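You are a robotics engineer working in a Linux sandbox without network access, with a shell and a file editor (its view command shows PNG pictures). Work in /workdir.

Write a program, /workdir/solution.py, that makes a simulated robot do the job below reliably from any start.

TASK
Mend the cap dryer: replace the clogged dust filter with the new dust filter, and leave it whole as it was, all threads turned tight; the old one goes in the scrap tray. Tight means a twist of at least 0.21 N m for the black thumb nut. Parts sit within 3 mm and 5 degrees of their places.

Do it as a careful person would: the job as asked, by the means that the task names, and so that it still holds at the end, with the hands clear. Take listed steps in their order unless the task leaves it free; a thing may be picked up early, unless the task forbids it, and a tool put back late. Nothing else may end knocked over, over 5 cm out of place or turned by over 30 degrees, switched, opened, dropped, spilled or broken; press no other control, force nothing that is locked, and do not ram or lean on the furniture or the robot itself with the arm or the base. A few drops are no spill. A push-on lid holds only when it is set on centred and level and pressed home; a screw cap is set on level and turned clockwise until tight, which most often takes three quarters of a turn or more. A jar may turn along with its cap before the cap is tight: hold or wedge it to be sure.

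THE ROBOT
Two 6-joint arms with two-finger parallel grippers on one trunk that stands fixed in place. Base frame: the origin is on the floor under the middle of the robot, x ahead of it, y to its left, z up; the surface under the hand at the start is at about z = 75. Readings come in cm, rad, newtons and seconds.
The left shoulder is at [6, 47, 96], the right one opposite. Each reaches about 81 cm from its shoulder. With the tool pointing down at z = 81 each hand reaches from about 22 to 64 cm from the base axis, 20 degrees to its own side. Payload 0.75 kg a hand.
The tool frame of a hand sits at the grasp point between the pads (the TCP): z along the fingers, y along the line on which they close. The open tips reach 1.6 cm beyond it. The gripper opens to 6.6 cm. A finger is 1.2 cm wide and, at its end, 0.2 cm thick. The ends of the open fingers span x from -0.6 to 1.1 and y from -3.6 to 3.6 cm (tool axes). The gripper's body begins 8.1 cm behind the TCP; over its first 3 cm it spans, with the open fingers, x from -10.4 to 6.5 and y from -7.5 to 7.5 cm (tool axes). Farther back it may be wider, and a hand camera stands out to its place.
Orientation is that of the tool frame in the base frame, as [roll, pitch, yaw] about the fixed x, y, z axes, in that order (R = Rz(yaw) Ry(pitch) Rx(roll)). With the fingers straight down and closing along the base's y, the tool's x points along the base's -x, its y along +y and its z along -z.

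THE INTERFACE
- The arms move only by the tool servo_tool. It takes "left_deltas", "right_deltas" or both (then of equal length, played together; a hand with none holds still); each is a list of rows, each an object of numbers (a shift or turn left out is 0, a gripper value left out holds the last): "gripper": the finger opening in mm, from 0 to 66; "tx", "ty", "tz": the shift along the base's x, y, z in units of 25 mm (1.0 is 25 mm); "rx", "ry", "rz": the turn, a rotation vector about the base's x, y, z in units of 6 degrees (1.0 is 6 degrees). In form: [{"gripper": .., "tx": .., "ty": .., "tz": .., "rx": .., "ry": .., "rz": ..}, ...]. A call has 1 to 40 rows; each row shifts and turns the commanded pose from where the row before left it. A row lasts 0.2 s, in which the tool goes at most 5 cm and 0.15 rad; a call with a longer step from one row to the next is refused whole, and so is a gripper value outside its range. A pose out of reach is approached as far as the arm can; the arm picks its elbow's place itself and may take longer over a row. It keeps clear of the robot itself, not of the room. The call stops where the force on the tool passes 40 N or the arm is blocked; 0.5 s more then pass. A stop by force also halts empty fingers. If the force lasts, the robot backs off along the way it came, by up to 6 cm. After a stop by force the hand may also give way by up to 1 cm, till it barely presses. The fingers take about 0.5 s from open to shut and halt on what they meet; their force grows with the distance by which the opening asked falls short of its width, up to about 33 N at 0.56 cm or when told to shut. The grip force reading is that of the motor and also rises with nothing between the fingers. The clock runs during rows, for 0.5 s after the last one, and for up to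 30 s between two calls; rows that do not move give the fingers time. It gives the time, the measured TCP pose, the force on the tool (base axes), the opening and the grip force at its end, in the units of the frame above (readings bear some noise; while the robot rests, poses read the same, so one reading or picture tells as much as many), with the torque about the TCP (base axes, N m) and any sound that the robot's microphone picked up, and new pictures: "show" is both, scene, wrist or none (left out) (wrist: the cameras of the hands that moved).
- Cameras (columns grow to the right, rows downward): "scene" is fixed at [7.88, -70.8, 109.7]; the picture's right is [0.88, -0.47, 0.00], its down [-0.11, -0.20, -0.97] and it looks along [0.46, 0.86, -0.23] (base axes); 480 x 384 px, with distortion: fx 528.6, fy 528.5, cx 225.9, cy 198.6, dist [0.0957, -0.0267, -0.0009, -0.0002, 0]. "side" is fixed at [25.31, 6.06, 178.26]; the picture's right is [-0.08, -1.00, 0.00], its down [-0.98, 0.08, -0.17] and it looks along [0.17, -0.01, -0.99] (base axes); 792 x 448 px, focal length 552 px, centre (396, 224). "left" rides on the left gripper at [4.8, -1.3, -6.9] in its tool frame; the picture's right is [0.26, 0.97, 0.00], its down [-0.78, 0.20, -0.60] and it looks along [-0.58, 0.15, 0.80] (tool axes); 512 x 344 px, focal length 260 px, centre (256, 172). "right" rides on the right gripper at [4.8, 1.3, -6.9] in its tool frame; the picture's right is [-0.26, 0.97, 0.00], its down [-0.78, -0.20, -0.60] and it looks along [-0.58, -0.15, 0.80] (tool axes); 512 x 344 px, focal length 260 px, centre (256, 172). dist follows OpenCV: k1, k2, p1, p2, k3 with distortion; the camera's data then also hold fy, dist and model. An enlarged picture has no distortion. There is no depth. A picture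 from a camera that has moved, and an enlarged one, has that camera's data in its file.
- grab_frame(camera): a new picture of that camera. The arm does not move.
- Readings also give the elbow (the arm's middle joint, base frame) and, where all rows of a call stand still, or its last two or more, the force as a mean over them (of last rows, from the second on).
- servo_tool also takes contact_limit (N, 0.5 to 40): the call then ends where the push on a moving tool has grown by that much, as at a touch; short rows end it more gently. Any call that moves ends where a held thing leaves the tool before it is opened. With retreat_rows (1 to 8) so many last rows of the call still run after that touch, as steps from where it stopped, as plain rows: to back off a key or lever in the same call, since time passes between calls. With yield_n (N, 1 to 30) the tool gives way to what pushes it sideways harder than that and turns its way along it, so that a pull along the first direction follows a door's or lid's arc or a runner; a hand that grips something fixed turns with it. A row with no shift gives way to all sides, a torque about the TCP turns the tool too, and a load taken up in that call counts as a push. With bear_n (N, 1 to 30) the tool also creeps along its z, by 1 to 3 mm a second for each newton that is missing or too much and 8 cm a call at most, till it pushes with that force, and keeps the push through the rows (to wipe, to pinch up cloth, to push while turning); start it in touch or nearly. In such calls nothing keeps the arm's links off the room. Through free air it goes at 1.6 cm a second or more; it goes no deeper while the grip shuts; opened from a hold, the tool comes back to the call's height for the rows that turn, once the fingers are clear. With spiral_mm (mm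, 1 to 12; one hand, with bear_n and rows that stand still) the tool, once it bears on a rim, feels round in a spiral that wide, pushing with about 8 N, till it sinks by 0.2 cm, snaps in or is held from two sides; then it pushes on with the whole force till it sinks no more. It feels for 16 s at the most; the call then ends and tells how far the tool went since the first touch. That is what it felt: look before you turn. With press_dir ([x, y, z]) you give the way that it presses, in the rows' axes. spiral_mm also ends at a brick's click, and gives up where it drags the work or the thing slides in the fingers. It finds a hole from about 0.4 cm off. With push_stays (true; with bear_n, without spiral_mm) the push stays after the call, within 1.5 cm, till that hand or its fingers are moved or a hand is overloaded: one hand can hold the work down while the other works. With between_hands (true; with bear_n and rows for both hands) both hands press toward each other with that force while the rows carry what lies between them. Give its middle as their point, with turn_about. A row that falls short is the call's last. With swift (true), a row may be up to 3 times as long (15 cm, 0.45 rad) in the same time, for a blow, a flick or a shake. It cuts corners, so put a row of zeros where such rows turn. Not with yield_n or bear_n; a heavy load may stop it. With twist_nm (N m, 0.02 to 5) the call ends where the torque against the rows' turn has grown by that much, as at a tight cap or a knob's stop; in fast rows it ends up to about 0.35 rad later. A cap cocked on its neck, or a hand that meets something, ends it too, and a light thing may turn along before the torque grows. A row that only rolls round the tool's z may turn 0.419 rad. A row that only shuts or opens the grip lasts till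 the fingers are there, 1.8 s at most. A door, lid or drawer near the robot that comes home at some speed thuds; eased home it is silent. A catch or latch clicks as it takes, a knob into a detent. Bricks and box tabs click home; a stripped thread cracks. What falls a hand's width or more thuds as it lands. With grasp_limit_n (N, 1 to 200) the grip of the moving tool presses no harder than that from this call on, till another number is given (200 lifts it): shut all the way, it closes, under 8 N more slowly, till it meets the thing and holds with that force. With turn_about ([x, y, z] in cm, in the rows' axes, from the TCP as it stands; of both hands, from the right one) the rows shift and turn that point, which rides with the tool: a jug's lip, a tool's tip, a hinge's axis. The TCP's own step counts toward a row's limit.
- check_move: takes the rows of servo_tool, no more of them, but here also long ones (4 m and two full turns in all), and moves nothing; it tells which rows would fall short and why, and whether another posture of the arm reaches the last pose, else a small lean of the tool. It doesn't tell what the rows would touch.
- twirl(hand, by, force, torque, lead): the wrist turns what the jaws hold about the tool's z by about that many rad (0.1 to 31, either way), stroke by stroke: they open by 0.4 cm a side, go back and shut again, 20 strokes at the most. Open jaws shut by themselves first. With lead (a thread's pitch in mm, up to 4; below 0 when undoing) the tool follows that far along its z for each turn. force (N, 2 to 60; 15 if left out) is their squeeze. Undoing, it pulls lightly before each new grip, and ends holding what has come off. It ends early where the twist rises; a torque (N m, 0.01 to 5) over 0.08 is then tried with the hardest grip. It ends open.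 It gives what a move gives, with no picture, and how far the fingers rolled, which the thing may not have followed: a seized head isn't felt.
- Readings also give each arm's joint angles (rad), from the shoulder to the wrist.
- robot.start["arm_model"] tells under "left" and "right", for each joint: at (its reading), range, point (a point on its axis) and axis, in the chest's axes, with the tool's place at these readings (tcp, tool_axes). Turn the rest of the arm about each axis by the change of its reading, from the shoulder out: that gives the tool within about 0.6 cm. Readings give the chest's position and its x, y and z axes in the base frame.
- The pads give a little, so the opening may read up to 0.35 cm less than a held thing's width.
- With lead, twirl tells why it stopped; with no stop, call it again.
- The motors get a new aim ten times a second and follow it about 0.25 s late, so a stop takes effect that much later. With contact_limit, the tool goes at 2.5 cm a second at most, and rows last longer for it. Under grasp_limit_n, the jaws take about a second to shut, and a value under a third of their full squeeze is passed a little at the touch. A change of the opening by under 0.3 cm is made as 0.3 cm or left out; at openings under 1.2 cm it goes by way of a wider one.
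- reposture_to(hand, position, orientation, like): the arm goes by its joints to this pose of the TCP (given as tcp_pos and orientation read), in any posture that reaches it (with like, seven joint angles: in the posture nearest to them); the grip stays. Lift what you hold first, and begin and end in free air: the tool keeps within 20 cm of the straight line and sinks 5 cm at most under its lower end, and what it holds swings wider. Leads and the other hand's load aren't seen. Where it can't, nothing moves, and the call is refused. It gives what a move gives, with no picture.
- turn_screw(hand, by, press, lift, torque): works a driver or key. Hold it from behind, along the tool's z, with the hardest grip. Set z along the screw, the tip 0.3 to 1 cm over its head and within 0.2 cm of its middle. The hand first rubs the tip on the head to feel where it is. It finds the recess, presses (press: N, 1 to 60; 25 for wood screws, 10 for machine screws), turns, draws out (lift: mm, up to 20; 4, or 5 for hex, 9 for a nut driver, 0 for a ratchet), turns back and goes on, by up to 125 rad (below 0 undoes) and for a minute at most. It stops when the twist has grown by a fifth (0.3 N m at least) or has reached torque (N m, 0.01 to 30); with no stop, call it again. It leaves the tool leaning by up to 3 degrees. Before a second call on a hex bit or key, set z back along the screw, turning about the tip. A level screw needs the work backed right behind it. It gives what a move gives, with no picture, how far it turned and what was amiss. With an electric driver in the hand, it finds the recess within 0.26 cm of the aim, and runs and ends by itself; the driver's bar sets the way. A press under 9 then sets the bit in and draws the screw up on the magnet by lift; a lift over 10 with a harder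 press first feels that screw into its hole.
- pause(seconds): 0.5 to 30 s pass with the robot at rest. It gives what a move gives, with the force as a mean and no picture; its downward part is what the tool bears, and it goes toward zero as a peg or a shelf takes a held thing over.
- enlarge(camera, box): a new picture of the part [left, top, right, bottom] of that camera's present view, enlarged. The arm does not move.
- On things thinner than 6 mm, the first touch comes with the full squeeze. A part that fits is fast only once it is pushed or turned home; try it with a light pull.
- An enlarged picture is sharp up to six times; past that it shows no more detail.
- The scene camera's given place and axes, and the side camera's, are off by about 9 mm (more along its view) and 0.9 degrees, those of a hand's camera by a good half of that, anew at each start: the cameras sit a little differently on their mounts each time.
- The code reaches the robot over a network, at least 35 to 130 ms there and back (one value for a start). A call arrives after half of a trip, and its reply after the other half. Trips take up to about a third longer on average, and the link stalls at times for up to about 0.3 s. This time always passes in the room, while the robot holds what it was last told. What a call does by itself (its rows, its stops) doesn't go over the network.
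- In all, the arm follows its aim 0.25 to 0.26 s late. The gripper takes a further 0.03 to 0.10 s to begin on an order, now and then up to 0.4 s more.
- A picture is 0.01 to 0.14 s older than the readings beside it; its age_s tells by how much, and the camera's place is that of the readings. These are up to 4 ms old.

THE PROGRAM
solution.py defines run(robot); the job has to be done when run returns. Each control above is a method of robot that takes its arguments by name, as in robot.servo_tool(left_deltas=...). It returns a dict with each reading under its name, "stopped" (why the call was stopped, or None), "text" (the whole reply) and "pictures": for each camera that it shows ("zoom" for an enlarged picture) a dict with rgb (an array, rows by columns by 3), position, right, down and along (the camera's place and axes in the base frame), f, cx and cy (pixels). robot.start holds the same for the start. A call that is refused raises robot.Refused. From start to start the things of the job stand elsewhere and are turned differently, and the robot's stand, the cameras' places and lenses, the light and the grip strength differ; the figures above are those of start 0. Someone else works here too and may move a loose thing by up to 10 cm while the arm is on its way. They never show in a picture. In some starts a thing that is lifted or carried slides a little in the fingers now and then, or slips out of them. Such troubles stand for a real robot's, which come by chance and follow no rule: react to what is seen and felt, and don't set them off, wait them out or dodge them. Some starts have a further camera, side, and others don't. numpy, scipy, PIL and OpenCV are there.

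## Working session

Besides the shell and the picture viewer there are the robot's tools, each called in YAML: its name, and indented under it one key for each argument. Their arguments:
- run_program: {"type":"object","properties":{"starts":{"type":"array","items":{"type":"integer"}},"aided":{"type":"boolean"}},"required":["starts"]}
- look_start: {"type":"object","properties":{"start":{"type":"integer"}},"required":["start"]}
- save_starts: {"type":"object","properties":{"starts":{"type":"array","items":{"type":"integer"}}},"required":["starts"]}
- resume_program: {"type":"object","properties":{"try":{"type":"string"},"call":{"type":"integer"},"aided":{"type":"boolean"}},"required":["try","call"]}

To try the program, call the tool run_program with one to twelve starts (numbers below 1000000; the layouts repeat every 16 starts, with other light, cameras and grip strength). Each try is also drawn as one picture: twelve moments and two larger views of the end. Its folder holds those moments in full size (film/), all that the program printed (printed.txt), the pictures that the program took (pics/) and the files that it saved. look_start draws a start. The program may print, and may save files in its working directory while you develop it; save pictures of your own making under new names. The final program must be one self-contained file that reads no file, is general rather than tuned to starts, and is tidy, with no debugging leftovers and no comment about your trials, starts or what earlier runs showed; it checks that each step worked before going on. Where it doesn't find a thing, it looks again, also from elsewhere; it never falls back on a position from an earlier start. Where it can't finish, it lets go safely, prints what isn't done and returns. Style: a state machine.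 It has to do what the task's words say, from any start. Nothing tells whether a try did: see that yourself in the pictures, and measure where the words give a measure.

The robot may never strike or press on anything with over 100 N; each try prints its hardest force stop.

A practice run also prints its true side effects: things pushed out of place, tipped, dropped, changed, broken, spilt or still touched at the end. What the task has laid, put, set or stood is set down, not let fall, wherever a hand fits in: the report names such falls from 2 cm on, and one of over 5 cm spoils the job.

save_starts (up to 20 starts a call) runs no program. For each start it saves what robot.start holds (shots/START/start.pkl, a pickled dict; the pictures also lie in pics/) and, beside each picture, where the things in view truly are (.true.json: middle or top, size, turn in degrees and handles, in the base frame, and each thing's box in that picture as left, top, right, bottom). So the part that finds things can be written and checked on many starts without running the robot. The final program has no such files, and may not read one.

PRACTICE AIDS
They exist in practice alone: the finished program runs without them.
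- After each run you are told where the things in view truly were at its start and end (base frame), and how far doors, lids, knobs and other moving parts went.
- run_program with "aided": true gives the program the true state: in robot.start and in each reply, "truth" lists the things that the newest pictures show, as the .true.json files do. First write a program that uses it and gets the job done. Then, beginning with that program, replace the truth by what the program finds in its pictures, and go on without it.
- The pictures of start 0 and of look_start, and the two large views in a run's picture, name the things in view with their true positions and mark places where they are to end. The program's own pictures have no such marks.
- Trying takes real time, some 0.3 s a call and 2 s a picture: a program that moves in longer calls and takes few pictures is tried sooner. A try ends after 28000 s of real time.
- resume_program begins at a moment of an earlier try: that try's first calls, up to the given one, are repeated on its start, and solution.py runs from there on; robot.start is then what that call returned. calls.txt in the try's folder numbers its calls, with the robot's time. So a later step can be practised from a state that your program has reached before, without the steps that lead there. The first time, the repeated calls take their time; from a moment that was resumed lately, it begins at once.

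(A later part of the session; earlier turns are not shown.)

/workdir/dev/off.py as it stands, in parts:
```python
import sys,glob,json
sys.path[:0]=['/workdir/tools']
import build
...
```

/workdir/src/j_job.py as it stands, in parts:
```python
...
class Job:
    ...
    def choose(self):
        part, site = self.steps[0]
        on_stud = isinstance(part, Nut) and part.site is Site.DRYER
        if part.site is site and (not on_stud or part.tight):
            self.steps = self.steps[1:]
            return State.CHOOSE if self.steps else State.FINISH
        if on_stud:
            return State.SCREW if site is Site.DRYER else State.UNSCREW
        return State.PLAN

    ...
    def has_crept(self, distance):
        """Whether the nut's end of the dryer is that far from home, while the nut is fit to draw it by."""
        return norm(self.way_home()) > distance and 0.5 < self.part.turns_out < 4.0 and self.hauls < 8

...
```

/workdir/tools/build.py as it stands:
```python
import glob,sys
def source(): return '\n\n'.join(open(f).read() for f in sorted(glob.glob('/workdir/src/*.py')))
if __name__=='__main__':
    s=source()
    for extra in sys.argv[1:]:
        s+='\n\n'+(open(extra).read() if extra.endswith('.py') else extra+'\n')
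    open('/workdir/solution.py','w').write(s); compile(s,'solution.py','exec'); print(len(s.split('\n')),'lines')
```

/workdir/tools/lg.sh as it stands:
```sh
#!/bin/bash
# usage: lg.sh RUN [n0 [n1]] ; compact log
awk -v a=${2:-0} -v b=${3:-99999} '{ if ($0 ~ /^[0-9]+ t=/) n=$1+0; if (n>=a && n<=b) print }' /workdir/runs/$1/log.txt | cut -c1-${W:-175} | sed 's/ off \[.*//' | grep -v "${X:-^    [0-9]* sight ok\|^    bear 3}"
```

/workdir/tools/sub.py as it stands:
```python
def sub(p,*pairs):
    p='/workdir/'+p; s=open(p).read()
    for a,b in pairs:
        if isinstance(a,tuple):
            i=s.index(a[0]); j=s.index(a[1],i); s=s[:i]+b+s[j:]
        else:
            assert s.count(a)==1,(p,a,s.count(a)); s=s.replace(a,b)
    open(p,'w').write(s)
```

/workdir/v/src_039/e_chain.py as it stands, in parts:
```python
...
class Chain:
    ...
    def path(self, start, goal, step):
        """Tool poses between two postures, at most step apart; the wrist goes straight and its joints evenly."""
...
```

```bash
cd /workdir && cat > /tmp/e2.py <<'EOF'
import sys; sys.path.insert(0,'/workdir/tools')
from sub import sub
sub('src/j_job.py',
('''< 4.0 and self.hauls < 8''','''< 4.0 and self.hauls < 3'''),
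('''            self.steps = self.steps[1:]
''','''            self.steps, self.hauls = self.steps[1:], 0
'''))
EOF
python3 /tmp/e2.py && python3 tools/build.py && (bash /tmp/pt.sh 2 8 & bash /tmp/pt.sh 14 4; wait); cut -c1-130 v/plan_2.txt v/plan_14.txt; grep -h '!!!\|Error' v/plan_8.txt v/plan_4.txt
```

```text
2093 lines
LAYOUT 2
 dome cage           left  -> BOARD lean 20 strain 0.2 0.0 room 8.9 7.8 cost 1.4 at [51. 31.] ways 1 3 top 24 6.7s 
   strokes left lean 8 side 2 sweep 0.80 strain 0.00 room 1.46 way 3 [0.59 0.66 1.34 0.13 1.07 2.33]
 first thumb nut     left  -> BOARD lean  5 strain 0.0 0.0 room 1.7 3.5 cost 1.0 at [28. 10.] ways 3 3 top 15 7.7s 
   strokes right lean 14 side 5 sweep 0.80 strain 1.06 room 1.71 way 2 [0.79 1.   0.7  0.1  1.22 2.31]
 second thumb nut    right -> BOARD lean 20 strain 0.4 0.0 room 3.2 6.2 cost 0.8 at [38. -8.] ways 1 3 top 18 6.9s 
 air hood            left  -> BOARD lean 15 strain 0.3 0.1 room 12.7 10.0 cost 0.7 at [32.  1.] ways 2 3 top 15 4.9s 
 filter guard        left  -> BOARD lean 10 strain 0.0 0.0 room 7.4 5.5 cost 1.0 at [36. 18.] ways 2 3 top 15 3.8s 
 charcoal filter     left  -> BOARD lean 10 strain 0.0 0.0 room 5.9 5.1 cost 0.7 at [28. 24.] ways 3 3 top 17 2.8s 
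 clogged dust filter right -> TRAY  lean 35 strain 1.4 0.0 room 4.0 2.6 cost 0.1 at [ 51. -15.] ways 3 3 top 19 2.8s 
 new dust filter     left  -> DRYER lean 15 strain 0.0 0.1 room 3.2 3.8 cost 0.6 at [48.  8.] ways 3 3 top 17 5.2s peek [0. 0. 0.]
 charcoal filter     left  -> DRYER lean 10 strain 0.0 0.0 room 5.2 5.9 cost 0.6 at [48.  8.] ways 3 3 top 17 5.2s peek [0. 0. 0.]
 filter guard        left  -> DRYER lean 10 strain 0.0 0.0 room 5.0 7.4 cost 0.6 at [48.  8.] ways 3 3 top 15 3.3s peek [0. 0. 0.]
 air hood            left  -> DRYER lean 20 strain 0.0 0.0 room 8.7 12.7 cost 1.2 at [48.  8.] ways 2 3 top 16 4.0s peek [-3.5  0.
 first thumb nut     left  -> DRYER lean  5 strain 0.0 0.0 room 3.6 1.7 cost 0.9 at [48. 16.] ways 2 3 top 16 4.5s peek [0. 0. 0.]
   strokes left lean 8 side 2 sweep 0.80 strain 0.00 room 1.46 way 3 [0.59 0.65 1.33 0.13 1.08 2.34]
 second thumb nut    right -> DRYER lean 25 strain 0.0 0.2 room 5.0 2.2 cost 1.0 at [49. -0.] ways 3 3 top 14 4.6s peek [ 0.  -3.5
   strokes right lean 14 side 5 sweep 0.80 strain 1.06 room 1.71 way 3 [0.79 1.   0.69 0.1  1.23 2.31]
 dome cage           left  -> DRYER lean 20 strain 0.0 0.2 room 7.8 8.9 cost 1.4 at [48.  8.] ways 3 2 top 21 3.6s peek [-11.   0.
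LAYOUT 14
 dome cage           left  -> BOARD lean  0 strain 0.0 0.0 room 8.6 5.6 cost 2.5 at [46. 24.] ways 1 3 top 22 8.2s 
   strokes left lean 14 side -0 sweep 0.80 strain 0.00 room 1.24 way 3 [0.9  0.34 1.91 0.29 0.77 1.95]
 first thumb nut     left  -> BOARD lean  5 strain 0.0 0.0 room 1.7 2.1 cost 1.9 at [24. 20.] ways 3 3 top 16 6.8s 
   strokes right lean 14 side -0 sweep 0.80 strain 0.00 room 1.24 way 2 [0.97 0.52 1.61 0.27 0.91 1.92]
 second thumb nut    right -> BOARD lean  5 strain 0.0 0.0 room 1.7 3.2 cost 1.8 at [ 28. -13.] ways 3 3 top 16 6.1s 
 air hood            right -> BOARD lean 10 strain 0.1 0.0 room 12.7 11.7 cost 1.1 at [ 24. -21.] ways 2 3 top 17 8.7s 
 filter guard        right -> BOARD lean  5 strain 0.0 0.2 room 7.4 2.6 cost 1.1 at [42. -4.] ways 2 3 top 15 4.2s 
 charcoal filter     left  -> BOARD lean  0 strain 0.0 0.1 room 5.8 5.0 cost 0.3 at [42.  9.] ways 3 3 top 15 4.4s 
 clogged dust filter right -> TRAY  lean  5 strain 0.0 0.0 room 4.1 5.4 cost 0.0 at [ 41. -17.] ways 3 3 top 15 3.3s 
 new dust filter     left  -> DRYER lean  0 strain 0.0 0.0 room 4.9 3.9 cost 0.5 at [29.  3.] ways 3 3 top 15 4.1s peek [0. 0. 0.]
 charcoal filter     left  -> DRYER lean  5 strain 0.0 0.0 room 3.8 5.8 cost 0.4 at [29.  3.] ways 2 3 top 15 4.1s peek [0. 0. 0.]
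 filter guard        right -> DRYER lean 10 strain 0.1 0.0 room 1.9 7.4 cost 0.5 at [29.  3.] ways 3 3 top 15 6.0s peek [0. 0. 0.]
 air hood            right -> DRYER lean 10 strain 0.0 0.1 room 11.7 12.7 cost 1.0 at [29.  3.] ways 2 3 top 17 4.6s peek [0. 0. 0
 first thumb nut     left  -> DRYER lean  5 strain 0.0 0.0 room 2.1 1.7 cost 0.9 at [28. 11.] ways 3 3 top 16 5.2s peek [0. 0. 0.]
   strokes left lean 14 side -0 sweep 0.80 strain 0.00 room 1.24 way 3 [0.9  0.33 1.91 0.29 0.79 1.96]
 second thumb nut    right -> DRYER lean  5 strain 0.0 0.0 room 4.3 1.7 cost 0.9 at [30. -5.] ways 2 3 top 16 4.4s peek [0. 0. 0.]
   strokes right lean 14 side -0 sweep 0.80 strain 0.00 room 1.24 way 3 [0.97 0.51 1.6  0.27 0.93 1.92]
 dome cage           left  -> DRYER lean  0 strain 0.0 0.0 room 3.6 8.6 cost 1.2 at [29.  3.] ways 3 2 top 21 3.2s peek [7.78 7.78
```

```bash
cd /workdir && python3 tools/build.py dev/harness.py "STOP=lambda j: j.troubles>12"
```

```text
2256 lines
```

run_program:
  starts: [98,104,110,108]
  aided: true

```text
start 98: the program ran to its end; ended at 2275 s after 1216 calls; force stops 0; side effects: none; picture: runs/040_start98/film.png
truly, at the start (base frame, cm): dryer base middle [48.3, 7.7, 81.5], turned -88.0 degrees; dust filter middle [34.9, 30.7, 77.0], turned 142.0 degrees; air hood middle [48.3, 7.7, 88.0], turned -88.0 degrees; dome cage middle [48.3, 7.7, 93.1], turned -88.0 degrees; black thumb nut middle [48.0, 15.9, 82.5], turned -88.0 degrees; black thumb nut middle [48.6, -0.5, 82.5], turned -88.0 degrees; dryer scrap top [51.2, -14.7, 76.2], turned -91.0 degrees; scrap tray middle [51.2, -14.7, 77.0], turned -91.0 degrees; cap dryer board middle [41.5, 9.9, 75.4], turned -91.0 degrees; cap brush middle [50.9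, -32.8, 76.6], turned -62.0 degrees
truly, at the end (base frame, cm): dryer base middle [47.6, 7.4, 81.5], turned -91.0 degrees; dust filter middle [47.5, 7.4, 82.5], turned -141.0 degrees; air hood middle [47.7, 7.3, 88.0], turned -91.0 degrees; dome cage middle [47.7, 7.3, 93.1], turned -90.0 degrees; black thumb nut middle [47.7, 15.6, 82.5], turned 9.0 degrees; black thumb nut middle [47.5, -0.8, 82.5], turned -34.0 degrees; clogged dust filter middle [51.3, -14.4, 77.4], turned 149.0 degrees; dryer scrap top [51.5, -14.2, 76.2], turned -91.0 degrees; lint roller roll middle [52.2, -50.7, 77.6], turned to 0.0 degrees (shut 0.0, open 360.0); cap brush middle [50.9, -32.8, 76.6], turned -62.0 degrees; box lid middle [56.3, 60.8, 85.0], turned -88.0 degrees; lint roller middle [51.5, -55.8, 77.6], turned 82.0 degrees; baseball cap middle [59.4, 60.5, 82.4], its own corners [[46.5, 68.4, 78.8], [46.5, 54.1, 77.7], [67.3, 53.0, 81.0], [67.0, 66.6, 83.2]], 71% lying open
truly, parts that move: lint roller roll turns from 0 (shut) to 360 (open) degrees: 0 at the start, 0 to 0 on the way, 0 at the end
557 t=1055 real=1049 RECOVER clogged dust filter !!!!!! something is under the clogged dust filter
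568 t=1068 real=1062 RECOVER clogged dust filter !!!!!! something is under the clogged dust filter
579 t=1081 real=1073 RECOVER clogged dust filter !!!!!! something is under the clogged dust filter
591 t=1102 real=1087 RECOVER clogged dust filter !!!!!! something is under the right hand
778 t=1391 real=1313 RECOVER air hood !!!!!! the air hood isn't where it was
    wrench () 0.22075322196771927
    wrench () 0.33530597239765214
    wrench () 0.31294009342475637
1215 t=2267 real=2047 FINISH  
The new dust filter is in, the dryer is whole with both nuts tight, and the old filter is in the tray.

start 104: the program ran to its end; ended at 2028 s after 960 calls; force stops 0; side effects: none; picture: runs/040_start104/film.png
truly, at the start (base frame, cm): dryer base middle [31.6, 0.7, 81.5], turned -90.0 degrees; dust filter middle [32.5, 28.5, 77.0], turned -135.0 degrees; air hood middle [31.6, 0.7, 88.0], turned -90.0 degrees; dome cage middle [31.6, 0.7, 93.1], turned -90.0 degrees; black thumb nut middle [31.6, 8.9, 82.5], turned -90.0 degrees; black thumb nut middle [31.5, -7.5, 82.5], turned -90.0 degrees; dryer scrap top [46.9, -16.6, 76.2], turned -91.0 degrees; cap dryer board middle [37.3, 8.1, 75.4], turned -91.0 degrees; scrap tray middle [46.9, -16.6, 77.0], turned -91.0 degrees; cap brush middle [45.9, -37.8, 76.6], turned -62.0 degrees; cap dryer leaflet middle [71.6, 11.1, 88.3], turned -101.0 degrees
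truly, at the end (base frame, cm): dryer base middle [32.1, 0.6, 81.5], turned -90.0 degrees; dust filter middle [32.1, 0.6, 82.5], turned -46.0 degrees; air hood middle [32.1, 0.5, 88.0], turned -91.0 degrees; dome cage middle [32.2, 0.4, 93.1], turned -90.0 degrees; black thumb nut middle [32.1, 8.8, 82.5], turned 60.0 degrees; black thumb nut middle [32.1, -7.6, 82.5], turned -119.0 degrees; clogged dust filter middle [46.3, -17.2, 77.4], turned -105.0 degrees; dryer scrap top [47.1, -16.9, 76.2], turned -91.0 degrees; box lid middle [51.3, 55.8, 85.0], turned -88.0 degrees; cap brush middle [45.9, -37.8, 76.6], turned -62.0 degrees; baseball cap middle [54.4, 55.4, 82.4], its own corners [[41.5, 63.4, 78.8], [41.5, 49.1, 77.7], [62.3, 48.0, 81.0], [62.0, 61.6, 83.2]], 71% lying open; lint roller roll middle [47.2, -55.7, 77.6], turned to 0.0 degrees (shut 0.0, open 360.0); baseball cap middle [52.2, 56.4, 79.9], its own corners [[37.3, 63.0, 76.5], [38.3, 48.0, 76.3], [59.3, 48.8, 76.5], [65.0, 65.7, 81.2]], 68% lying open; baseball cap middle [51.9, 56.4, 79.6], its own corners [[38.3, 63.6, 75.6], [38.9, 48.2, 75.6], [59.7, 50.3, 76.4], [59.8, 63.9, 76.6]], 70% lying open; storage box middle [51.3, 55.8, 80.0], turned -88.0 degrees; lint roller middle [46.5, -60.8, 77.6], turned 82.0 degrees
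truly, parts that move: lint roller roll turns from 0 (shut) to 360 (open) degrees: 0 at the start, 0 to 0 on the way, 0 at the end
    wrench () 0.23819629240741277
    wrench () 0.3348285572378261
    wrench () 0.35290727950956946
959 t=2018 real=1699 FINISH  
The new dust filter is in, the dryer is whole with both nuts tight, and the old filter is in the tray.

start 110: the program ran to its end; ended at 2165 s after 1093 calls; force stops 0; side effects: none; picture: runs/040_start110/film.png
truly, at the start (base frame, cm): dryer base middle [29.0, 3.3, 81.5], turned -86.0 degrees; dust filter middle [33.0, 20.8, 77.0], turned -94.0 degrees; air hood middle [29.0, 3.3, 88.0], turned -86.0 degrees; dome cage middle [29.0, 3.3, 93.1], turned -86.0 degrees; black thumb nut middle [28.4, 11.5, 82.5], turned -86.0 degrees; black thumb nut middle [29.6, -4.8, 82.5], turned -86.0 degrees; dryer scrap top [40.6, -16.9, 76.2], turned 161.0 degrees; scrap tray middle [40.6, -16.9, 77.0], turned 161.0 degrees; cap dryer board middle [36.0, 0.2, 75.4], turned -90.0 degrees; cap dryer leaflet middle [68.0, -1.8, 88.3], turned -96.0 degrees; cap brush middle [45.9, -42.8, 76.6], turned -62.0 degrees
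truly, at the end (base frame, cm): dryer base middle [29.5, 2.6, 81.5], turned -83.0 degrees; dust filter middle [29.4, 2.5, 82.5], turned 3.0 degrees; air hood middle [29.4, 2.5, 88.0], turned -83.0 degrees; dome cage middle [29.3, 2.5, 93.1], turned -82.0 degrees; black thumb nut middle [28.5, 10.7, 82.5], turned -70.0 degrees; black thumb nut middle [30.5, -5.6, 82.5], turned -159.0 degrees; clogged dust filter middle [41.0, -17.1, 77.4], turned 155.0 degrees; dryer scrap top [40.8, -16.9, 76.2], turned 161.0 degrees; box lid middle [51.3, 50.8, 85.0], turned -88.0 degrees; baseball cap middle [54.4, 50.4, 82.4], its own corners [[41.5, 58.4, 78.8], [41.5, 44.1, 77.7], [62.3, 43.0, 81.0], [62.0, 56.6, 83.2]], 71% lying open; cap brush middle [45.9, -42.8, 76.6], turned -62.0 degrees; baseball cap middle [52.2, 51.4, 79.9], its own corners [[37.3, 58.0, 76.5], [38.3, 43.0, 76.3], [59.3, 43.8, 76.5], [65.0, 60.7, 81.2]], 68% lying open; storage box middle [51.3, 50.8, 80.0], turned -88.0 degrees; lint roller roll middle [47.2, -60.7, 77.6], turned to 0.0 degrees (shut 0.0, open 360.0); scrap tray middle [40.8, -16.9, 77.0], turned 161.0 degrees
truly, parts that move: lint roller roll turns from 0 (shut) to 360 (open) degrees: 0 at the start, 0 to 0 on the way, 0 at the end
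51 t=107 real=96 RECOVER dome cage !!!!!! something is under the right hand
    wrench () 0.15050455697799514
    wrench () 0.14919979193745433
    wrench () 0.18507024357283822
    wrench () 0.2547745255064665
    wrench () 0.34610261224640027
    wrench () 0.3738189434736995
1092 t=2156 real=1863 FINISH  
The new dust filter is in, the dryer is whole with both nuts tight, and the old filter is in the tray.

start 108: the program ran to its end; ended at 2085 s after 1001 calls; force stops 0; side effects: none; picture: runs/040_start108/film.png
truly, at the start (base frame, cm): dryer base middle [36.1, 13.5, 81.5], turned -128.0 degrees; dust filter middle [33.2, 35.3, 77.0], turned -88.0 degrees; air hood middle [36.1, 13.5, 88.0], turned -128.0 degrees; dome cage middle [36.1, 13.5, 93.1], turned -128.0 degrees; black thumb nut middle [41.1, 20.0, 82.5], turned -128.0 degrees; black thumb nut middle [31.1, 7.0, 82.5], turned -128.0 degrees; dryer scrap top [46.5, -12.5, 76.2], turned -90.0 degrees; cap dryer board middle [36.5, 12.0, 75.4], turned -90.0 degrees; scrap tray middle [46.5, -12.5, 77.0], turned -90.0 degrees; box lid middle [51.3, 60.8, 85.0], turned -88.0 degrees; baseball cap middle [54.4, 60.5, 82.4], its own corners [[41.5, 68.4, 78.8], [41.5, 54.1, 77.7], [62.3, 53.0, 81.0], [62.0, 66.6, 83.2]], 71% lying open; baseball cap middle [52.2, 61.4, 79.9], its own corners [[37.3, 68.0, 76.5], [38.3, 53.0, 76.3], [59.3, 53.8, 76.5], [65.0, 70.7, 81.2]], 68% lying open; storage box middle [51.3, 60.8, 80.0], turned -88.0 degrees; cap dryer leaflet middle [71.6, 13.1, 88.3], turned -92.0 degrees
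truly, at the end (base frame, cm): dryer base middle [36.0, 13.7, 81.5], turned -127.0 degrees; dust filter middle [36.0, 13.7, 82.5], turned -41.0 degrees; air hood middle [36.0, 13.5, 88.0], turned -127.0 degrees; dome cage middle [36.0, 13.4, 93.1], turned -127.0 degrees; black thumb nut middle [40.9, 20.2, 82.5], turned -85.0 degrees; black thumb nut middle [31.1, 7.1, 82.5], turned 177.0 degrees; clogged dust filter middle [47.1, -12.3, 77.4], turned -176.0 degrees; dryer scrap top [46.8, -12.6, 76.2], turned -90.0 degrees; cap brush middle [45.9, -32.8, 76.6], turned -62.0 degrees; lint roller roll middle [47.2, -50.7, 77.6], turned to 0.0 degrees (shut 0.0, open 360.0); box lid middle [51.3, 60.8, 85.0], turned -88.0 degrees; lint roller middle [46.5, -55.8, 77.6], turned 82.0 degrees; baseball cap middle [54.4, 60.5, 82.4], its own corners [[41.5, 68.4, 78.8], [41.5, 54.1, 77.7], [62.3, 53.0, 81.0], [62.0, 66.6, 83.2]], 71% lying open; baseball cap middle [52.2, 61.4, 79.9], its own corners [[37.3, 68.0, 76.5], [38.3, 53.0, 76.3], [59.3, 53.8, 76.5], [65.0, 70.7, 81.2]], 68% lying open; storage box middle [51.3, 60.8, 80.0], turned -88.0 degrees
truly, parts that move: lint roller roll turns from 0 (shut) to 360 (open) degrees: 0 at the start, 0 to 0 on the way, 0 at the end
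    wrench () 0.20147532120728978
    wrench () 0.34085936457784727
831 t=1702 real=1461 RECOVER first thumb nut !!!!!! the first thumb nut doesn't find its seat
    wrench () 0.27513012666477954
    wrench () 0.34231040069815033
1000 t=2078 real=1769 FINISH  
The new dust filter is in, the dryer is whole with both nuts tight, and the old filter is in the tray.
```

```bash
cd /workdir; W=170 tools/lg.sh 040_start98 520 612; W=170 tools/lg.sh 040_start98 770 790; grep "CHOOSE air hood" runs/040_start98/log.txt; awk '$1>=544 && $1<=592' runs/040_start98/rows.txt | cut -c1-150
```

```text
520 t=989 real=1006 CHOOSE charcoal filter [([31.0, 22.5, 76.8], 16.0, 0), ([46.1, 8.4, 81.5], -101.0, 0)]
520 t=989 real=1006 CHOOSE clogged dust filter [([46.1, 8.4, 82.5], -101.0, 0), ([46.1, 8.4, 81.5], -101.0, 0)]
520 t=989 real=1006 PLAN clogged dust filter 
522 t=998 real=1010 APPROACH clogged dust filter right -> TRAY lean 35
529 t=1011 real=1018 GRASP clogged dust filter 
535 t=1018 real=1023 LIFT clogged dust filter 
    541 inspect_hold 0.96/160 [-0.03  0.01  0.05] [ 0.1 -0.  -0. ] at [45.75  8.33 88.99] tilt 0.6 0.4s
541 t=1025 real=1031 CARRY clogged dust filter 
550 t=1047 real=1042 SET_DOWN clogged dust filter 
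    552 inspect_hold 0.98/162 [-0.01 -0.    0.06] [0.2 0.  0. ] at [ 50.82 -14.36  81.21] tilt 0.1 0.4s
    556 inspect_hold 0.98/163 [-0.   -0.   -0.01] [-0.2  0.1  0. ] at [ 50.74 -14.41  77.07] tilt 0.4 0.4s
    pressed [0.11 0.13 0.03] [ 0.2 -0.3  0.5] part in dryer [-21.04  -9.66   1.22] F [-4.2 -6.2  5.1] 2.7s
557 t=1055 real=1049 RECOVER clogged dust filter !!!!!! something is under the clogged dust filter
    560 inspect_hold 0.98/162 [-0.  0.  0.] [ 0.  0. -0.] at [ 50.61 -14.47  77.65] tilt 1.0 0.4s
560 t=1057 real=1052 CARRY clogged dust filter 
561 t=1060 real=1054 SET_DOWN clogged dust filter 
    563 inspect_hold 0.98/163 [0. 0. 0.] [ 0.2 -0.1 -0. ] at [ 51.27 -13.77  81.24] tilt 0.5 0.5s
    567 inspect_hold 0.99/164 [ 0. -0. -0.] [-0.2  0.1  0. ] at [ 51.13 -13.8   76.92] tilt 0.5 0.4s
    pressed [ 0.02  0.02 -0.01] [0. 0. 0.] part in dryer [-20.51  -9.84   1.03] F [-4.8 -5.5  7. ] 2.7s
568 t=1068 real=1062 RECOVER clogged dust filter !!!!!! something is under the clogged dust filter
    571 inspect_hold 0.99/164 [ 0. -0. -0.] [-0. -0.  0.] at [ 50.92 -14.1   77.1 ] tilt 1.7 0.4s
571 t=1070 real=1064 CARRY clogged dust filter 
572 t=1073 real=1066 SET_DOWN clogged dust filter 
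    574 inspect_hold 0.99/164 [ 0.  0. -0.] [ 0.1 -0.1  0. ] at [ 51.05 -13.52  81.63] tilt 1.0 0.4s
    578 inspect_hold 0.98/162 [-0. -0.  0.] [-0.1  0.1  0. ] at [ 50.71 -13.85  77.12] tilt 0.3 0.3s
    pressed [ 0.01 -0.   -0.03] [-0. -0. -0.] part in dryer [-20.66  -9.44   1.22] F [-3.5 -5.7  8.3] 2.7s
579 t=1081 real=1073 RECOVER clogged dust filter !!!!!! something is under the clogged dust filter
    582 inspect_hold 0.98/163 [-0.  0. -0.] [-0.  0.  0.] at [ 50.41 -14.13  77.5 ] tilt 1.4 0.4s
582 t=1083 real=1076 CARRY clogged dust filter 
591 t=1102 real=1087 RECOVER clogged dust filter !!!!!! something is under the right hand
    594 inspect_hold 0.99/164 [ 0.   -0.   -0.05] [-0.  0.  0.] at [ 33.74 -18.25  80.24] tilt 0.9 0.4s
594 t=1104 real=1090 CARRY clogged dust filter 
603 t=1127 real=1103 SET_DOWN clogged dust filter 
    605 inspect_hold 0.98/163 [-0.01 -0.01  0.  ] [0.  0.1 0. ] at [54.67 -2.02 78.02] tilt 0.1 0.4s
    pressed [ 0.24  0.24 -0.55] [ 0.7 -0.5 -0.2] part in dryer [ -8.09 -11.01  -0.06] F [-6.4 -6.9  7.6] 4.2s
608 t=1134 real=1108 RELEASE clogged dust filter 
    613 find_loose 0.98/172 [-0.1  -0.09  0.03] [0.3 0.  0. ] at [54.73 -1.95 75.83] tilt 0.3 0.6s
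774 t=1377 real=1303 CHOOSE filter guard [([46.1, 8.3, 86.6], -105.0, 0), ([46.1, 8.3, 81.5], -101.0, 0)]
774 t=1377 real=1303 CHOOSE air hood [([31.6, -7.5, 82.5], -103.0, 0), ([46.1, 8.3, 81.5], -101.0, 0)]
774 t=1377 real=1303 PLAN air hood 
774 t=1377 real=1306 APPROACH air hood left -> DRYER lean 10
    778 find_loose 0.25/21 [-2.66 -1.02 -0.01] [ -0.1  -0.3 -41.2] at [26.49 -4.32 75.79] tilt 0.3 1.3s
778 t=1391 real=1313 RECOVER air hood !!!!!! the air hood isn't where it was
780 t=1395 real=1314 SEARCH air hood 
    783 find_loose 0.00/0 [0. 0. 0.] [0. 0. 0.] at [50.08 31.23 75.8 ] tilt 0.0 0.4s
    783 find_loose 0.00/0 [0. 0. 0.] [0. 0. 0.] at [50.08 31.23 75.8 ] tilt 0.0 1.2s
    783 find_loose 0.93/152 [ 2.04 -4.09 -0.12] [ 0.1 -0.1  1.8] at [31.19 -7.4  75.68] tilt 0.1 5.1s
783 t=1401 real=1327 CHOOSE air hood [([31.6, -7.5, 82.5], -103.0, 0), ([46.1, 8.3, 81.5], -101.0, 0)]
783 t=1401 real=1327 PLAN air hood 
783 t=1401 real=1329 APPROACH air hood left -> DRYER lean 15
    786 find_loose 0.91/159 [-0.13  0.04 -0.1 ] [0.4 0.1 0.1] at [31.06 -7.36 75.7 ] tilt 0.4 1.0s
    789 find_loose 0.95/186 [-0.02 -0.01 -0.1 ] [ 0.3  0.1 -0. ] at [31.03 -7.37 75.7 ] tilt 0.3 0.9s
789 t=1425 real=1339 GRASP air hood 
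    795 find_loose 0.92/181 [ 0.01 -0.01 -0.08] [ 0.3  0.2 -0. ] at [31.04 -7.37 75.72] tilt 0.3 0.6s
408 t=826 real=866 CHOOSE air hood [([46.2, 8.4, 88.0], -101.0, 0), ([46.1, 8.3, 81.5], -101.0, 0)]
444 t=881 real=917 CHOOSE air hood [([29.4, -3.1, 82.5], -103.0, 0), ([46.1, 8.3, 81.5], -101.0, 0)]
774 t=1377 real=1303 CHOOSE air hood [([31.6, -7.5, 82.5], -103.0, 0), ([46.1, 8.3, 81.5], -101.0, 0)]
783 t=1401 real=1327 CHOOSE air hood [([31.6, -7.5, 82.5], -103.0, 0), ([46.1, 8.3, 81.5], -101.0, 0)]
828 t=1471 real=1370 CHOOSE air hood [([46.1, 8.2, 88.0], -101.0, 0), ([46.1, 8.3, 81.5], -101.0, 0)]
544 1037.3 r 1 [ 0.14 -0.43  0.18 -4.7  -0.01  5.05]   | [50.29, -13.42, 98.64] F [10.0, 12.7, 0.8] M [-0.08, 0.16, -0.16] w 2.08 q [0.843, 0.503, 0.0
545 1038.9 r 5 [ 0.01  0.04 -3.75 -0.69  0.61  0.05]   | [50.27, -13.5, 96.55] F [0.6, 1.4, 4.1] M [-0.19, 0.08, -0.13] w 2.08 q [0.843, 0.508, 0.0, 1
546 1040.6 r 6 [ 0.14  0.05 -2.53 -0.15  0.02  0.04]   | [50.27, -13.45, 94.07] F [0.2, 1.6, 4.0] M [-0.14, 0.15, -0.2] w 2.08 q [0.843, 0.534, 0.0, 1
547 1042.2 r 5 [ 0.11  0.07 -2.45  0.48 -0.07  0.07]   | [50.32, -13.46, 91.58] F [1.2, 1.4, 3.8] M [-0.14, 0.14, -0.19] w 2.08 q [0.841, 0.559, 0.0, 
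548 1043.7 r 5 [ 0.03  0.2  -2.34  0.41  0.07  0.27]   | [50.38, -13.2, 89.33] F [-0.1, 2.1, 3.3] M [-0.19, 0.09, -0.19] w 2.08 q [0.841, 0.592, 0.0, 
549 1045.5 r 6 [-0.09  0.01 -2.54  0.57  0.47  0.33]   | [50.35, -13.22, 86.76] F [0.8, 1.1, 2.8] M [-0.19, 0.14, -0.19] w 2.08 q [0.836, 0.627, 0.0, 
550 1047.0 r 5 [-0.27  0.23 -2.5   0.79  0.4   0.11]   | [50.16, -13.14, 84.23] F [1.7, 0.9, 3.6] M [-0.16, 0.12, -0.17] w 2.08 q [0.836, 0.663, 0.0, 
551 1047.8 r 1 [0. 0. 0. 0. 0. 0.]   | [50.15, -13.15, 84.21] F [1.0, 2.8, 2.8] M [-0.12, 0.13, -0.18] w 2.08 q [0.838, 0.663, 0.0, 1.452, -0.752, 0.8
553 1050.1 r 5 [-0.04 -0.07 -2.26 -0.3   0.07  0.09]   | [50.01, -13.35, 81.58] F [-2.7, -1.3, 1.7] M [-0.07, 0.08, -0.12] w 2.08 q [0.838, 0.709, 0.0
554 1051.5 r 4 [ 0.1   0.41 -1.7   0.44 -0.02  0.38]   | [50.02, -13.16, 80.02] F [-5.2, -5.9, 4.3] M [-0.08, 0.28, -0.16] w 2.08 q [0.838, 0.742, 0.0
555 1052.3 r 1 [0. 0. 0. 0. 0. 0.]   | [50.04, -13.15, 80.03] F [-4.0, -5.4, 4.0] M [-0.09, 0.29, -0.13] w 2.08 q [0.838, 0.742, 0.0, 1.466, -0.812, 0
557 1055.0 r 8 [0. 0. 0. 0. 0. 0.]  {'bear_n': 3.0, 'press_dir': [0, 0, -1]} | [50.14, -13.02, 80.06] F [-4.2, -6.2, 5.1] M [0.24, 0.35, 0.27] w 2.08 
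558 1056.2 r 3 [ 0.19  0.16  2.5   0.66 -0.68 -0.1 ]   | [49.91, -13.22, 80.56] F [1.2, 0.4, -7.2] M [0.17, -0.08, 0.21] w 2.08 q [0.836, 0.73, 0.0, 1
559 1056.9 r 1 [0. 0. 0. 0. 0. 0.]   | [49.95, -13.21, 80.63] F [-0.3, -0.1, -5.4] M [0.19, -0.11, 0.24] w 2.08 q [0.836, 0.73, 0.0, 1.463, -0.787, 0.
561 1059.5 r 2 [ 0.56  0.72  3.75  0.95 -0.94 -0.59]   | [50.58, -12.62, 84.15] F [1.3, -0.8, -6.5] M [0.18, -0.12, 0.14] w 2.08 q [0.836, 0.684, 0.0,
562 1060.3 r 1 [0. 0. 0. 0. 0. 0.]   | [50.6, -12.58, 84.25] F [2.5, 2.1, -5.6] M [0.08, -0.02, 0.03] w 2.08 q [0.836, 0.682, 0.0, 1.414, -0.74, 0.843
564 1062.6 r 5 [-0.29 -0.34 -3.74 -1.32  1.07  0.13]   | [50.61, -12.36, 82.71] F [1.8, 1.5, 3.9] M [-0.15, 0.11, -0.17] w 2.08 q [0.84, 0.71, 0.0, 1.
565 1064.5 r 6 [-0.14 -0.14 -2.81 -0.93  0.84  0.32]   | [50.45, -12.53, 79.91] F [-5.2, -7.5, 6.7] M [0.36, 0.67, 0.21] w 2.08 q [0.84, 0.766, 0.0, 1
566 1065.3 r 1 [0. 0. 0. 0. 0. 0.]   | [50.44, -12.54, 79.89] F [-4.4, -6.0, 5.6] M [0.17, 0.59, 0.1] w 2.08 q [0.84, 0.766, 0.0, 1.421, -0.792, 0.787
568 1068.0 r 8 [0. 0. 0. 0. 0. 0.]  {'bear_n': 3.0, 'press_dir': [0, 0, -1]} | [50.46, -12.52, 79.88] F [-4.8, -5.5, 7.0] M [0.21, 0.66, 0.14] w 2.08 
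569 1069.4 r 4 [ 0.18  0.16  2.5   0.65 -0.66 -0.1 ]   | [50.28, -12.83, 80.03] F [1.8, 0.5, -6.8] M [0.11, -0.03, 0.11] w 2.08 q [0.84, 0.763, 0.0, 1
570 1070.1 r 1 [0. 0. 0. 0. 0. 0.]   | [50.29, -12.81, 80.08] F [1.6, 1.0, -5.9] M [0.15, 0.05, 0.07] w 2.08 q [0.84, 0.761, 0.0, 1.417, -0.775, 0.81,
572 1072.8 r 3 [-0.31  0.18  4.1   1.22 -1.11  0.11]   | [50.36, -12.31, 84.65] F [9.7, 9.2, -5.1] M [0.15, -0.09, 0.19] w 2.08 q [0.843, 0.672, 0.0, 
573 1073.5 r 1 [0. 0. 0. 0. 0. 0.]   | [50.33, -12.34, 84.64] F [9.7, 10.1, -5.8] M [0.13, -0.11, 0.17] w 2.08 q [0.843, 0.67, 0.0, 1.426, -0.75, 0.83
575 1075.7 r 5 [-0.22 -0.36 -3.78 -1.29  1.12 -0.  ]   | [50.16, -12.52, 82.61] F [0.1, 1.8, 3.1] M [-0.2, 0.07, -0.19] w 2.08 q [0.845, 0.7, 0.0, 1.4
576 1077.5 r 6 [-0.09 -0.03 -2.75 -0.47  0.68 -0.02]   | [49.99, -12.61, 80.08] F [-5.0, -5.4, 12.3] M [0.36, 1.5, 0.07] w 2.08 q [0.845, 0.749, 0.0, 
577 1078.2 r 1 [0. 0. 0. 0. 0. 0.]   | [50.01, -12.6, 80.09] F [-5.0, -6.6, 12.0] M [0.33, 1.54, 0.1] w 2.08 q [0.845, 0.749, 0.0, 1.447, -0.801, 0.77
579 1080.9 r 8 [0. 0. 0. 0. 0. 0.]  {'bear_n': 3.0, 'press_dir': [0, 0, -1]} | [50.02, -12.6, 80.06] F [-3.5, -5.7, 8.3] M [0.35, 1.01, 0.15] w 2.08 q
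580 1082.0 r 3 [ 0.19  0.17  2.51  0.67 -0.68 -0.1 ]   | [49.76, -12.87, 80.44] F [3.4, 3.0, -5.9] M [0.19, -0.04, 0.2] w 2.08 q [0.846, 0.742, 0.0, 1
581 1082.8 r 1 [0. 0. 0. 0. 0. 0.]   | [49.75, -12.84, 80.47] F [3.3, 3.3, -7.0] M [0.17, -0.12, 0.19] w 2.08 q [0.846, 0.742, 0.0, 1.445, -0.787, 0.8
583 1087.6 r 9 [-0.16 -0.37 17.05 -0.32 -0.49 -0.57]   | [50.11, -12.82, 97.22] F [1.3, 0.7, -5.5] M [0.11, -0.16, 0.14] w 2.08 q [0.846, 0.518, 0.0, 
584 1090.9 r 14 [-15.92  -4.08  -1.6   -1.5    8.91 -89.89]   | [34.22, -16.86, 97.59] F [-8.2, -11.4, -2.7] M [0.18, -0.17, 0.08] w 2.08 q [0.944, 0.
585 1092.5 r 5 [ 0.12 -0.21 -2.59  0.12  0.12  0.12]   | [34.32, -16.74, 95.45] F [1.1, 1.6, 3.7] M [-0.23, 0.04, -0.06] w 2.08 q [0.944, 0.606, 0.0, 
586 1094.2 r 6 [ 0.   -0.22 -2.68  0.04  0.34  0.12]   | [34.22, -16.96, 92.83] F [1.6, 1.4, 3.5] M [-0.23, 0.09, -0.06] w 2.08 q [0.941, 0.623, 0.0, 
587 1095.8 r 5 [ 0.07  0.01 -2.49  0.46 -0.11  0.04]   | [34.3, -17.06, 90.16] F [-0.8, 0.6, 3.4] M [-0.2, 0.1, -0.05] w 2.08 q [0.937, 0.644, 0.0, 1.
588 1097.3 r 5 [ 0.01  0.11 -2.11  0.29  0.08 -0.05]   | [34.33, -16.91, 88.25] F [1.2, 1.7, 4.0] M [-0.27, 0.04, -0.06] w 2.08 q [0.937, 0.672, 0.0, 
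589 1099.1 r 6 [-0.02 -0.07 -2.59  0.3   0.17 -0.02]   | [34.26, -17.03, 85.59] F [1.3, 2.0, 3.3] M [-0.21, 0.1, -0.05] w 2.08 q [0.935, 0.707, 0.0, 1
590 1100.7 r 5 [ 0.04  0.05 -2.31  0.49  0.06 -0.25]   | [34.31, -17.02, 83.33] F [1.9, 1.9, 2.8] M [-0.25, 0.11, 0.0] w 2.08 q [0.932, 0.738, 0.0, 1.
591 1102.2 r 5 [-0.18 -0.04 -2.52 -0.03  0.45 -0.13]   | [34.56, -16.63, 82.64] F [-2.5, -4.4, 26.8] M [1.94, 0.66, 0.19] w 2.08 q [0.927, 0.745, 0.0,
592 1103.4 r 3 [ 0.31  0.32  2.77  1.31 -0.95 -0.26]   | [34.32, -16.93, 82.88] F [-2.7, -3.8, 1.7] M [0.65, 0.05, 0.11] w 2.08 q [0.927, 0.744, 0.0, 
```

```bash
cd /workdir && W=170 tools/lg.sh 040_start110 28 70; awk '$1>=42 && $1<=62' runs/040_start110/rows.txt | cut -c1-220; W=170 tools/lg.sh 040_start108 815 850
```

```text
30 t=56 real=53 CHOOSE dome cage [([29.0, 3.3, 93.1], -86.0, 0), ([29.0, 3.3, 81.5], -86.0, 0)]
30 t=56 real=53 PLAN dome cage 
30 t=56 real=59 APPROACH dome cage right -> BOARD lean 15
36 t=74 real=72 GRASP dome cage 
42 t=84 real=79 LIFT dome cage 
    46 inspect_hold 0.91/290 [-0.05 -0.07  0.02] [-0.2  0.3 -0.2] at [28.92  3.46 96.63] tilt 0.2 0.7s
46 t=89 real=84 CARRY dome cage 
51 t=107 real=96 RECOVER dome cage !!!!!! something is under the right hand
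    54 inspect_hold 0.84/272 [-0.01  0.01 -0.01] [-0.1  0.   0.1] at [45.98 -0.28 96.14] tilt 11.5 0.9s
54 t=109 real=99 CARRY dome cage 
62 t=125 real=110 SET_DOWN dome cage 
    64 inspect_hold 0.89/286 [-0.01  0.01  0.  ] [0.2 0.  0.4] at [47.67 -3.12 77.92] tilt 0.6 1.0s
    pressed [ 0.08  0.09 -0.96] [ 0.3 -0.4 -0.1] part in dryer [ -7.18 -18.64   0.04] F [-1.4 -1.   5.6] 4.5s
67 t=132 real=119 RELEASE dome cage 
    72 find_loose 0.89/345 [-0.28 -0.22  0.07] [0.1 0.2 0.1] at [47.75 -2.84 75.87] tilt 0.2 1.2s
42 83.5 r 1 [0. 0. 0. 0. 0. 0.] 0.0 {'grasp_limit_n': 40.0} | [29.04, 2.96, 96.55] F [1.7, 2.1, 0.0] M [0.09, -0.19, -0.03] w 2.04 q [1.084, 0.586, 0.0, 1.042, 0.157, 1.342, 2.295] 
43 84.6 r 2 [-0.02 -0.    1.42  0.58 -0.28 -0.04]   | [29.02, 2.84, 96.94] F [1.3, 1.9, -7.1] M [0.36, -0.09, -0.04] w 2.04 q [1.082, 0.586, 0.0, 1.028, 0.157, 1.363, 2.299] 
44 88.0 r 14 [ 0.14  0.18  5.47 -0.58  0.27 -0.46]   | [29.1, 3.09, 103.92] F [-7.8, -16.9, -6.8] M [0.28, -0.06, 0.02] w 2.04 q [1.084, 0.62, 0.0, 0.738, 0.154, 1.604, 2.342] 
45 88.8 r 1 [0. 0. 0. 0. 0. 0.]   | [29.1, 3.09, 103.95] F [-8.6, -16.7, -8.0] M [0.24, -0.08, 0.02] w 2.04 q [1.084, 0.62, 0.0, 0.737, 0.154, 1.607, 2.342] 
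47 92.9 r 2 [-0.09 -0.21  5.23  7.48 -3.37  0.25]   | [29.25, 3.22, 107.82] F [7.7, 15.5, 4.6] M [-0.29, -0.01, 0.0] w 2.04 q [1.079, 0.548, 0.0, 0.747, 0.164, 1.553, 2.332] 
48 101.7 r 40 [ 13.8   -3.73  -1.16 -52.54 -96.26 211.68]   | [42.77, -0.38, 107.08] F [8.1, 12.3, 5.3] M [-0.13, 0.22, 0.02] w 2.04 q [0.974, 0.628, 0.0, 0.667, -0.213, 1.433, -1.911] 
49 103.3 r 5 [  1.63  -0.62   0.05 -13.52 -10.26  25.27]   | [44.49, -0.95, 106.5] F [5.7, 7.5, -0.9] M [-0.01, 0.06, 0.0] w 2.04 q [0.958, 0.625, 0.0, 0.707, -0.26, 1.374, -2.435] 
50 105.4 r 6 [ 0.16 -0.08 -3.1  -1.41  1.7  -0.16]   | [44.56, -1.13, 103.53] F [8.3, 12.2, 2.5] M [-0.1, 0.05, -0.05] w 2.04 q [0.955, 0.614, 0.0, 0.819, -0.262, 1.3, -2.421] 
51 107.0 r 5 [-0.04  0.08 -2.3  -1.29  1.56 -0.04]   | [44.44, -1.14, 102.79] F [-2.8, -3.2, 0.0] M [0.14, -0.04, 0.06] w 2.04 q [0.953, 0.614, 0.0, 0.838, -0.251, 1.292, -2.414] 
52 108.0 r 2 [ 0.    0.01  1.24  0.19  0.05 -0.18]   | [44.4, -1.3, 103.47] F [-9.9, -15.4, -7.2] M [0.14, -0.23, 0.04] w 2.04 q [0.953, 0.625, 0.0, 0.796, -0.251, 1.335, -2.417] 
53 108.8 r 1 [0. 0. 0. 0. 0. 0.]   | [44.4, -1.29, 103.48] F [-9.5, -15.0, -7.0] M [0.15, -0.24, 0.04] w 2.04 q [0.953, 0.625, 0.0, 0.794, -0.251, 1.335, -2.417] 
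55 112.9 r 2 [ 3.12 -1.57  0.13  0.95 -0.04  0.76]   | [47.67, -3.11, 103.69] F [-12.3, -14.9, -7.4] M [0.05, -0.12, -0.01] w 2.04 q [0.878, 0.649, 0.0, 0.745, -0.209, 1.332, -2.499] 
56 114.7 r 6 [-0.18  0.02 -3.   -1.71  1.47  0.07]   | [47.56, -3.02, 100.98] F [3.5, 3.9, 4.6] M [-0.17, 0.2, 0.0] w 2.04 q [0.878, 0.654, 0.0, 0.82, -0.204, 1.278, -2.496] 
57 116.3 r 5 [ 0.02 -0.03 -2.47 -1.57  1.09 -0.07]   | [47.56, -3.01, 98.89] F [0.0, -0.8, 2.7] M [0.0, 0.12, 0.02] w 2.0 q [0.878, 0.674, 0.0, 0.848, -0.206, 1.255, -2.492] 
58 118.1 r 6 [ 0.02  0.01 -2.94 -1.67  1.21 -0.08]   | [47.51, -3.04, 95.86] F [1.9, 1.4, 3.7] M [-0.2, 0.18, -0.07] w 2.0 q [0.88, 0.703, 0.0, 0.888, -0.209, 1.225, -2.485] 
59 119.7 r 5 [ 0.03  0.1  -2.46 -1.05  1.08 -0.02]   | [47.44, -3.08, 93.31] F [-1.8, -2.9, 3.4] M [-0.21, 0.17, -0.01] w 2.0 q [0.88, 0.738, 0.0, 0.904, -0.209, 1.21, -2.477] 
60 121.3 r 5 [-0.04  0.07 -2.57 -1.25  1.2   0.27]   | [47.46, -2.98, 90.81] F [0.7, -0.8, 1.8] M [-0.19, 0.09, -0.04] w 2.0 q [0.88, 0.777, 0.0, 0.913, -0.209, 1.187, -2.477] 
61 123.2 r 5 [ 0.02  0.14 -2.4  -1.05  1.04  0.13]   | [47.46, -2.93, 88.32] F [-3.4, -4.9, 1.0] M [0.07, -0.14, 0.05] w 2.0 q [0.878, 0.819, 0.0, 0.915, -0.209, 1.168, -2.475] 
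62 124.8 r 5 [-0.12 -0.02 -2.5  -1.58  1.51  0.03]   | [47.17, -3.09, 85.44] F [-12.9, -14.2, -0.6] M [0.1, -0.14, 0.05] w 2.0 q [0.881, 0.874, 0.0, 0.899, -0.208, 1.18, -2.475] 
818 t=1670 real=1429 SEAT first thumb nut 
    820 inspect_hold 0.93/62 [ 0.01 -0.   -0.02] [ 0.  -0.3 -0. ] at [31.74  6.75 85.37] tilt 0.4 0.3s
    825 inspect_hold 0.87/59 [ 0.02  0.   -0.02] [ 0. -1. -0.] at [31.77  6.89 83.58] tilt 0.9 0.2s
    steer [-0.07 -0.06 -0.51] [-0.1  0.8 -0.1] -> [ 0.02  0.02 -0.5 ] [ 0.2  0.2 -0. ] 4
    bear 4.0 4 t: 1699.3
    pressed [ 0.25 -0.07 -0.54] [-1.3 -0.9 -0. ] part in dryer [-8.16 -0.3   7.15] F [ 5.  -9.3  7.4] 18.0s
    pressed [ 0.01  0.07 -0.01] [0.1 0.  0. ] part in dryer [-8.09 -0.27  7.14] F [ 2.  -6.6  7.6] 2.4s
831 t=1702 real=1461 RECOVER first thumb nut !!!!!! the first thumb nut doesn't find its seat
    834 inspect_hold 0.88/59 [-0.11 -0.01  0.02] [-0.5  5.3 -0.2] at [31.47  7.48 84.43] tilt 5.4 0.2s
834 t=1704 real=1464 CARRY first thumb nut 
835 t=1706 real=1468 SEAT first thumb nut 
    837 inspect_hold 0.88/60 [ 0.02  0.01 -0.03] [0.3 0.1 0. ] at [31.79  6.76 85.63] tilt 0.2 0.2s
    842 inspect_hold 0.91/62 [-0.02 -0.    0.02] [0. 0. 0.] at [31.67  6.88 83.9 ] tilt 0.0 0.3s
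    steer [ 0.03  0.04 -0.44] [0.2 0.  0.1] -> [ 0.03  0.04 -0.44] [0.2 0.  0.1] 0
    ! call 844 stopped in row 8 (left hand): it sank and bears again, or is held from two sides; the commanded pose is now the measured one []
    bear 4.0 4 t: 1721.8
    pressed [-0.07  0.27 -1.02] [-0.4 -0.6  0.5] part in dryer [-8.07  0.19  6.61] F [-1.3  3.2 -1.4] 7.6s
844 t=1722 real=1484 RELEASE first thumb nut 
    849 <genexpr> 0.82/58 [ 0.    0.16 -0.02] [-0.1 -0.4 -0. ] at [31.6   7.07 82.46] tilt 0.4 0.3s
849 t=1726 real=1488 CHOOSE first thumb nut [([40.9, 20.4, 82.5], -85.0, 0), ([31.2, 7.1, 83.1], -144.0, 0), ([36.1, 13.7, 81.5], -126.0, 0)]
849 t=1726 real=1488 SCREW first thumb nut 
    strokes left lean 8
    wind [0.8 1. ] {'play': 0.0} out 6.08 rise 0.62 nut-axis [ 0.22  0.14 -0.08] [ 0.03 -0.01  0.09] droop 0.13 t 1769 [31.2, 7.1, 83.1] 178.0 
    wind [0.8 3. ] {'play': 0.0} out 5.70 rise 0.60 nut-axis [ 0.11 -0.11 -0.14] [0.04 0.08 0.13] droop 0.05 t 1784 [31.2, 7.1, 83.1] 44.0 
    wind [0.8]  out 5.20 rise 0.58 nut-axis [ 0.14 -0.05 -0.16] [ 0.14 -0.05 -0.16] droop 0.02 t 1799 [31.2, 7.1, 83.0] -135.0 
    wind [0.8]  out 4.70 rise 0.52 nut-axis [ 0.01  0.06 -0.09] [ 0.01  0.06 -0.09] droop -0.02 t 1814 [31.2, 7.1, 83.0] 44.0 
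    wind [0.8]  out 4.20 rise 0.47 nut-axis [ 0.09  0.07 -0.12] [ 0.09  0.07 -0.12] droop -0.02 t 1830 [31.2, 7.1, 82.9] -135.0 
    wind [0.8]  out 3.70 rise 0.42 nut-axis [-0.09  0.01  0.01] [-0.09  0.01  0.01] droop -0.05 t 1845 [31.2, 7.1, 82.9] 44.0 
    wind [0.8]  out 3.20 rise 0.37 nut-axis [ 0.05  0.02 -0.11] [ 0.05  0.02 -0.11] droop -0.09 t 1860 [31.2, 7.1, 82.8] -135.0 
    wind [0.8]  out 2.70 rise 0.33 nut-axis [ 0.01 -0.04 -0.09] [ 0.01 -0.04 -0.09] droop -0.09 t 1875 [31.2, 7.1, 82.8] 46.0 
    wind [0.8]  out 2.20 rise 0.28 nut-axis [ 0.08  0.14 -0.02] [ 0.08  0.14 -0.02] droop -0.13 t 1891 [31.2, 7.1, 82.7] -135.0 
    wind [0.8]  out 1.70 rise 0.23 nut-axis [ 0.06 -0.01 -0.11] [ 0.06 -0.01 -0.11] droop -0.11 t 1906 [31.2, 7.1, 82.7] 46.0 
    wind [0.8]  out 1.20 rise 0.18 nut-axis [-0.01 -0.06  0.02] [-0.01 -0.06  0.02] droop -0.09 t 1921 [31.1, 7.1, 82.6] -135.0 
    wind [0.8]  out 0.70 rise 0.14 nut-axis [0.04 0.07 0.03] [0.04 0.07 0.03] droop -0.08 t 1936 [31.1, 7.1, 82.6] 45.0 
    wind [0.8]  out 0.20 rise 0.09 nut-axis [-0.   -0.07 -0.02] [-0.   -0.07 -0.02] droop -0.16 t 1951 [31.1, 7.1, 82.5] -137.0 
```

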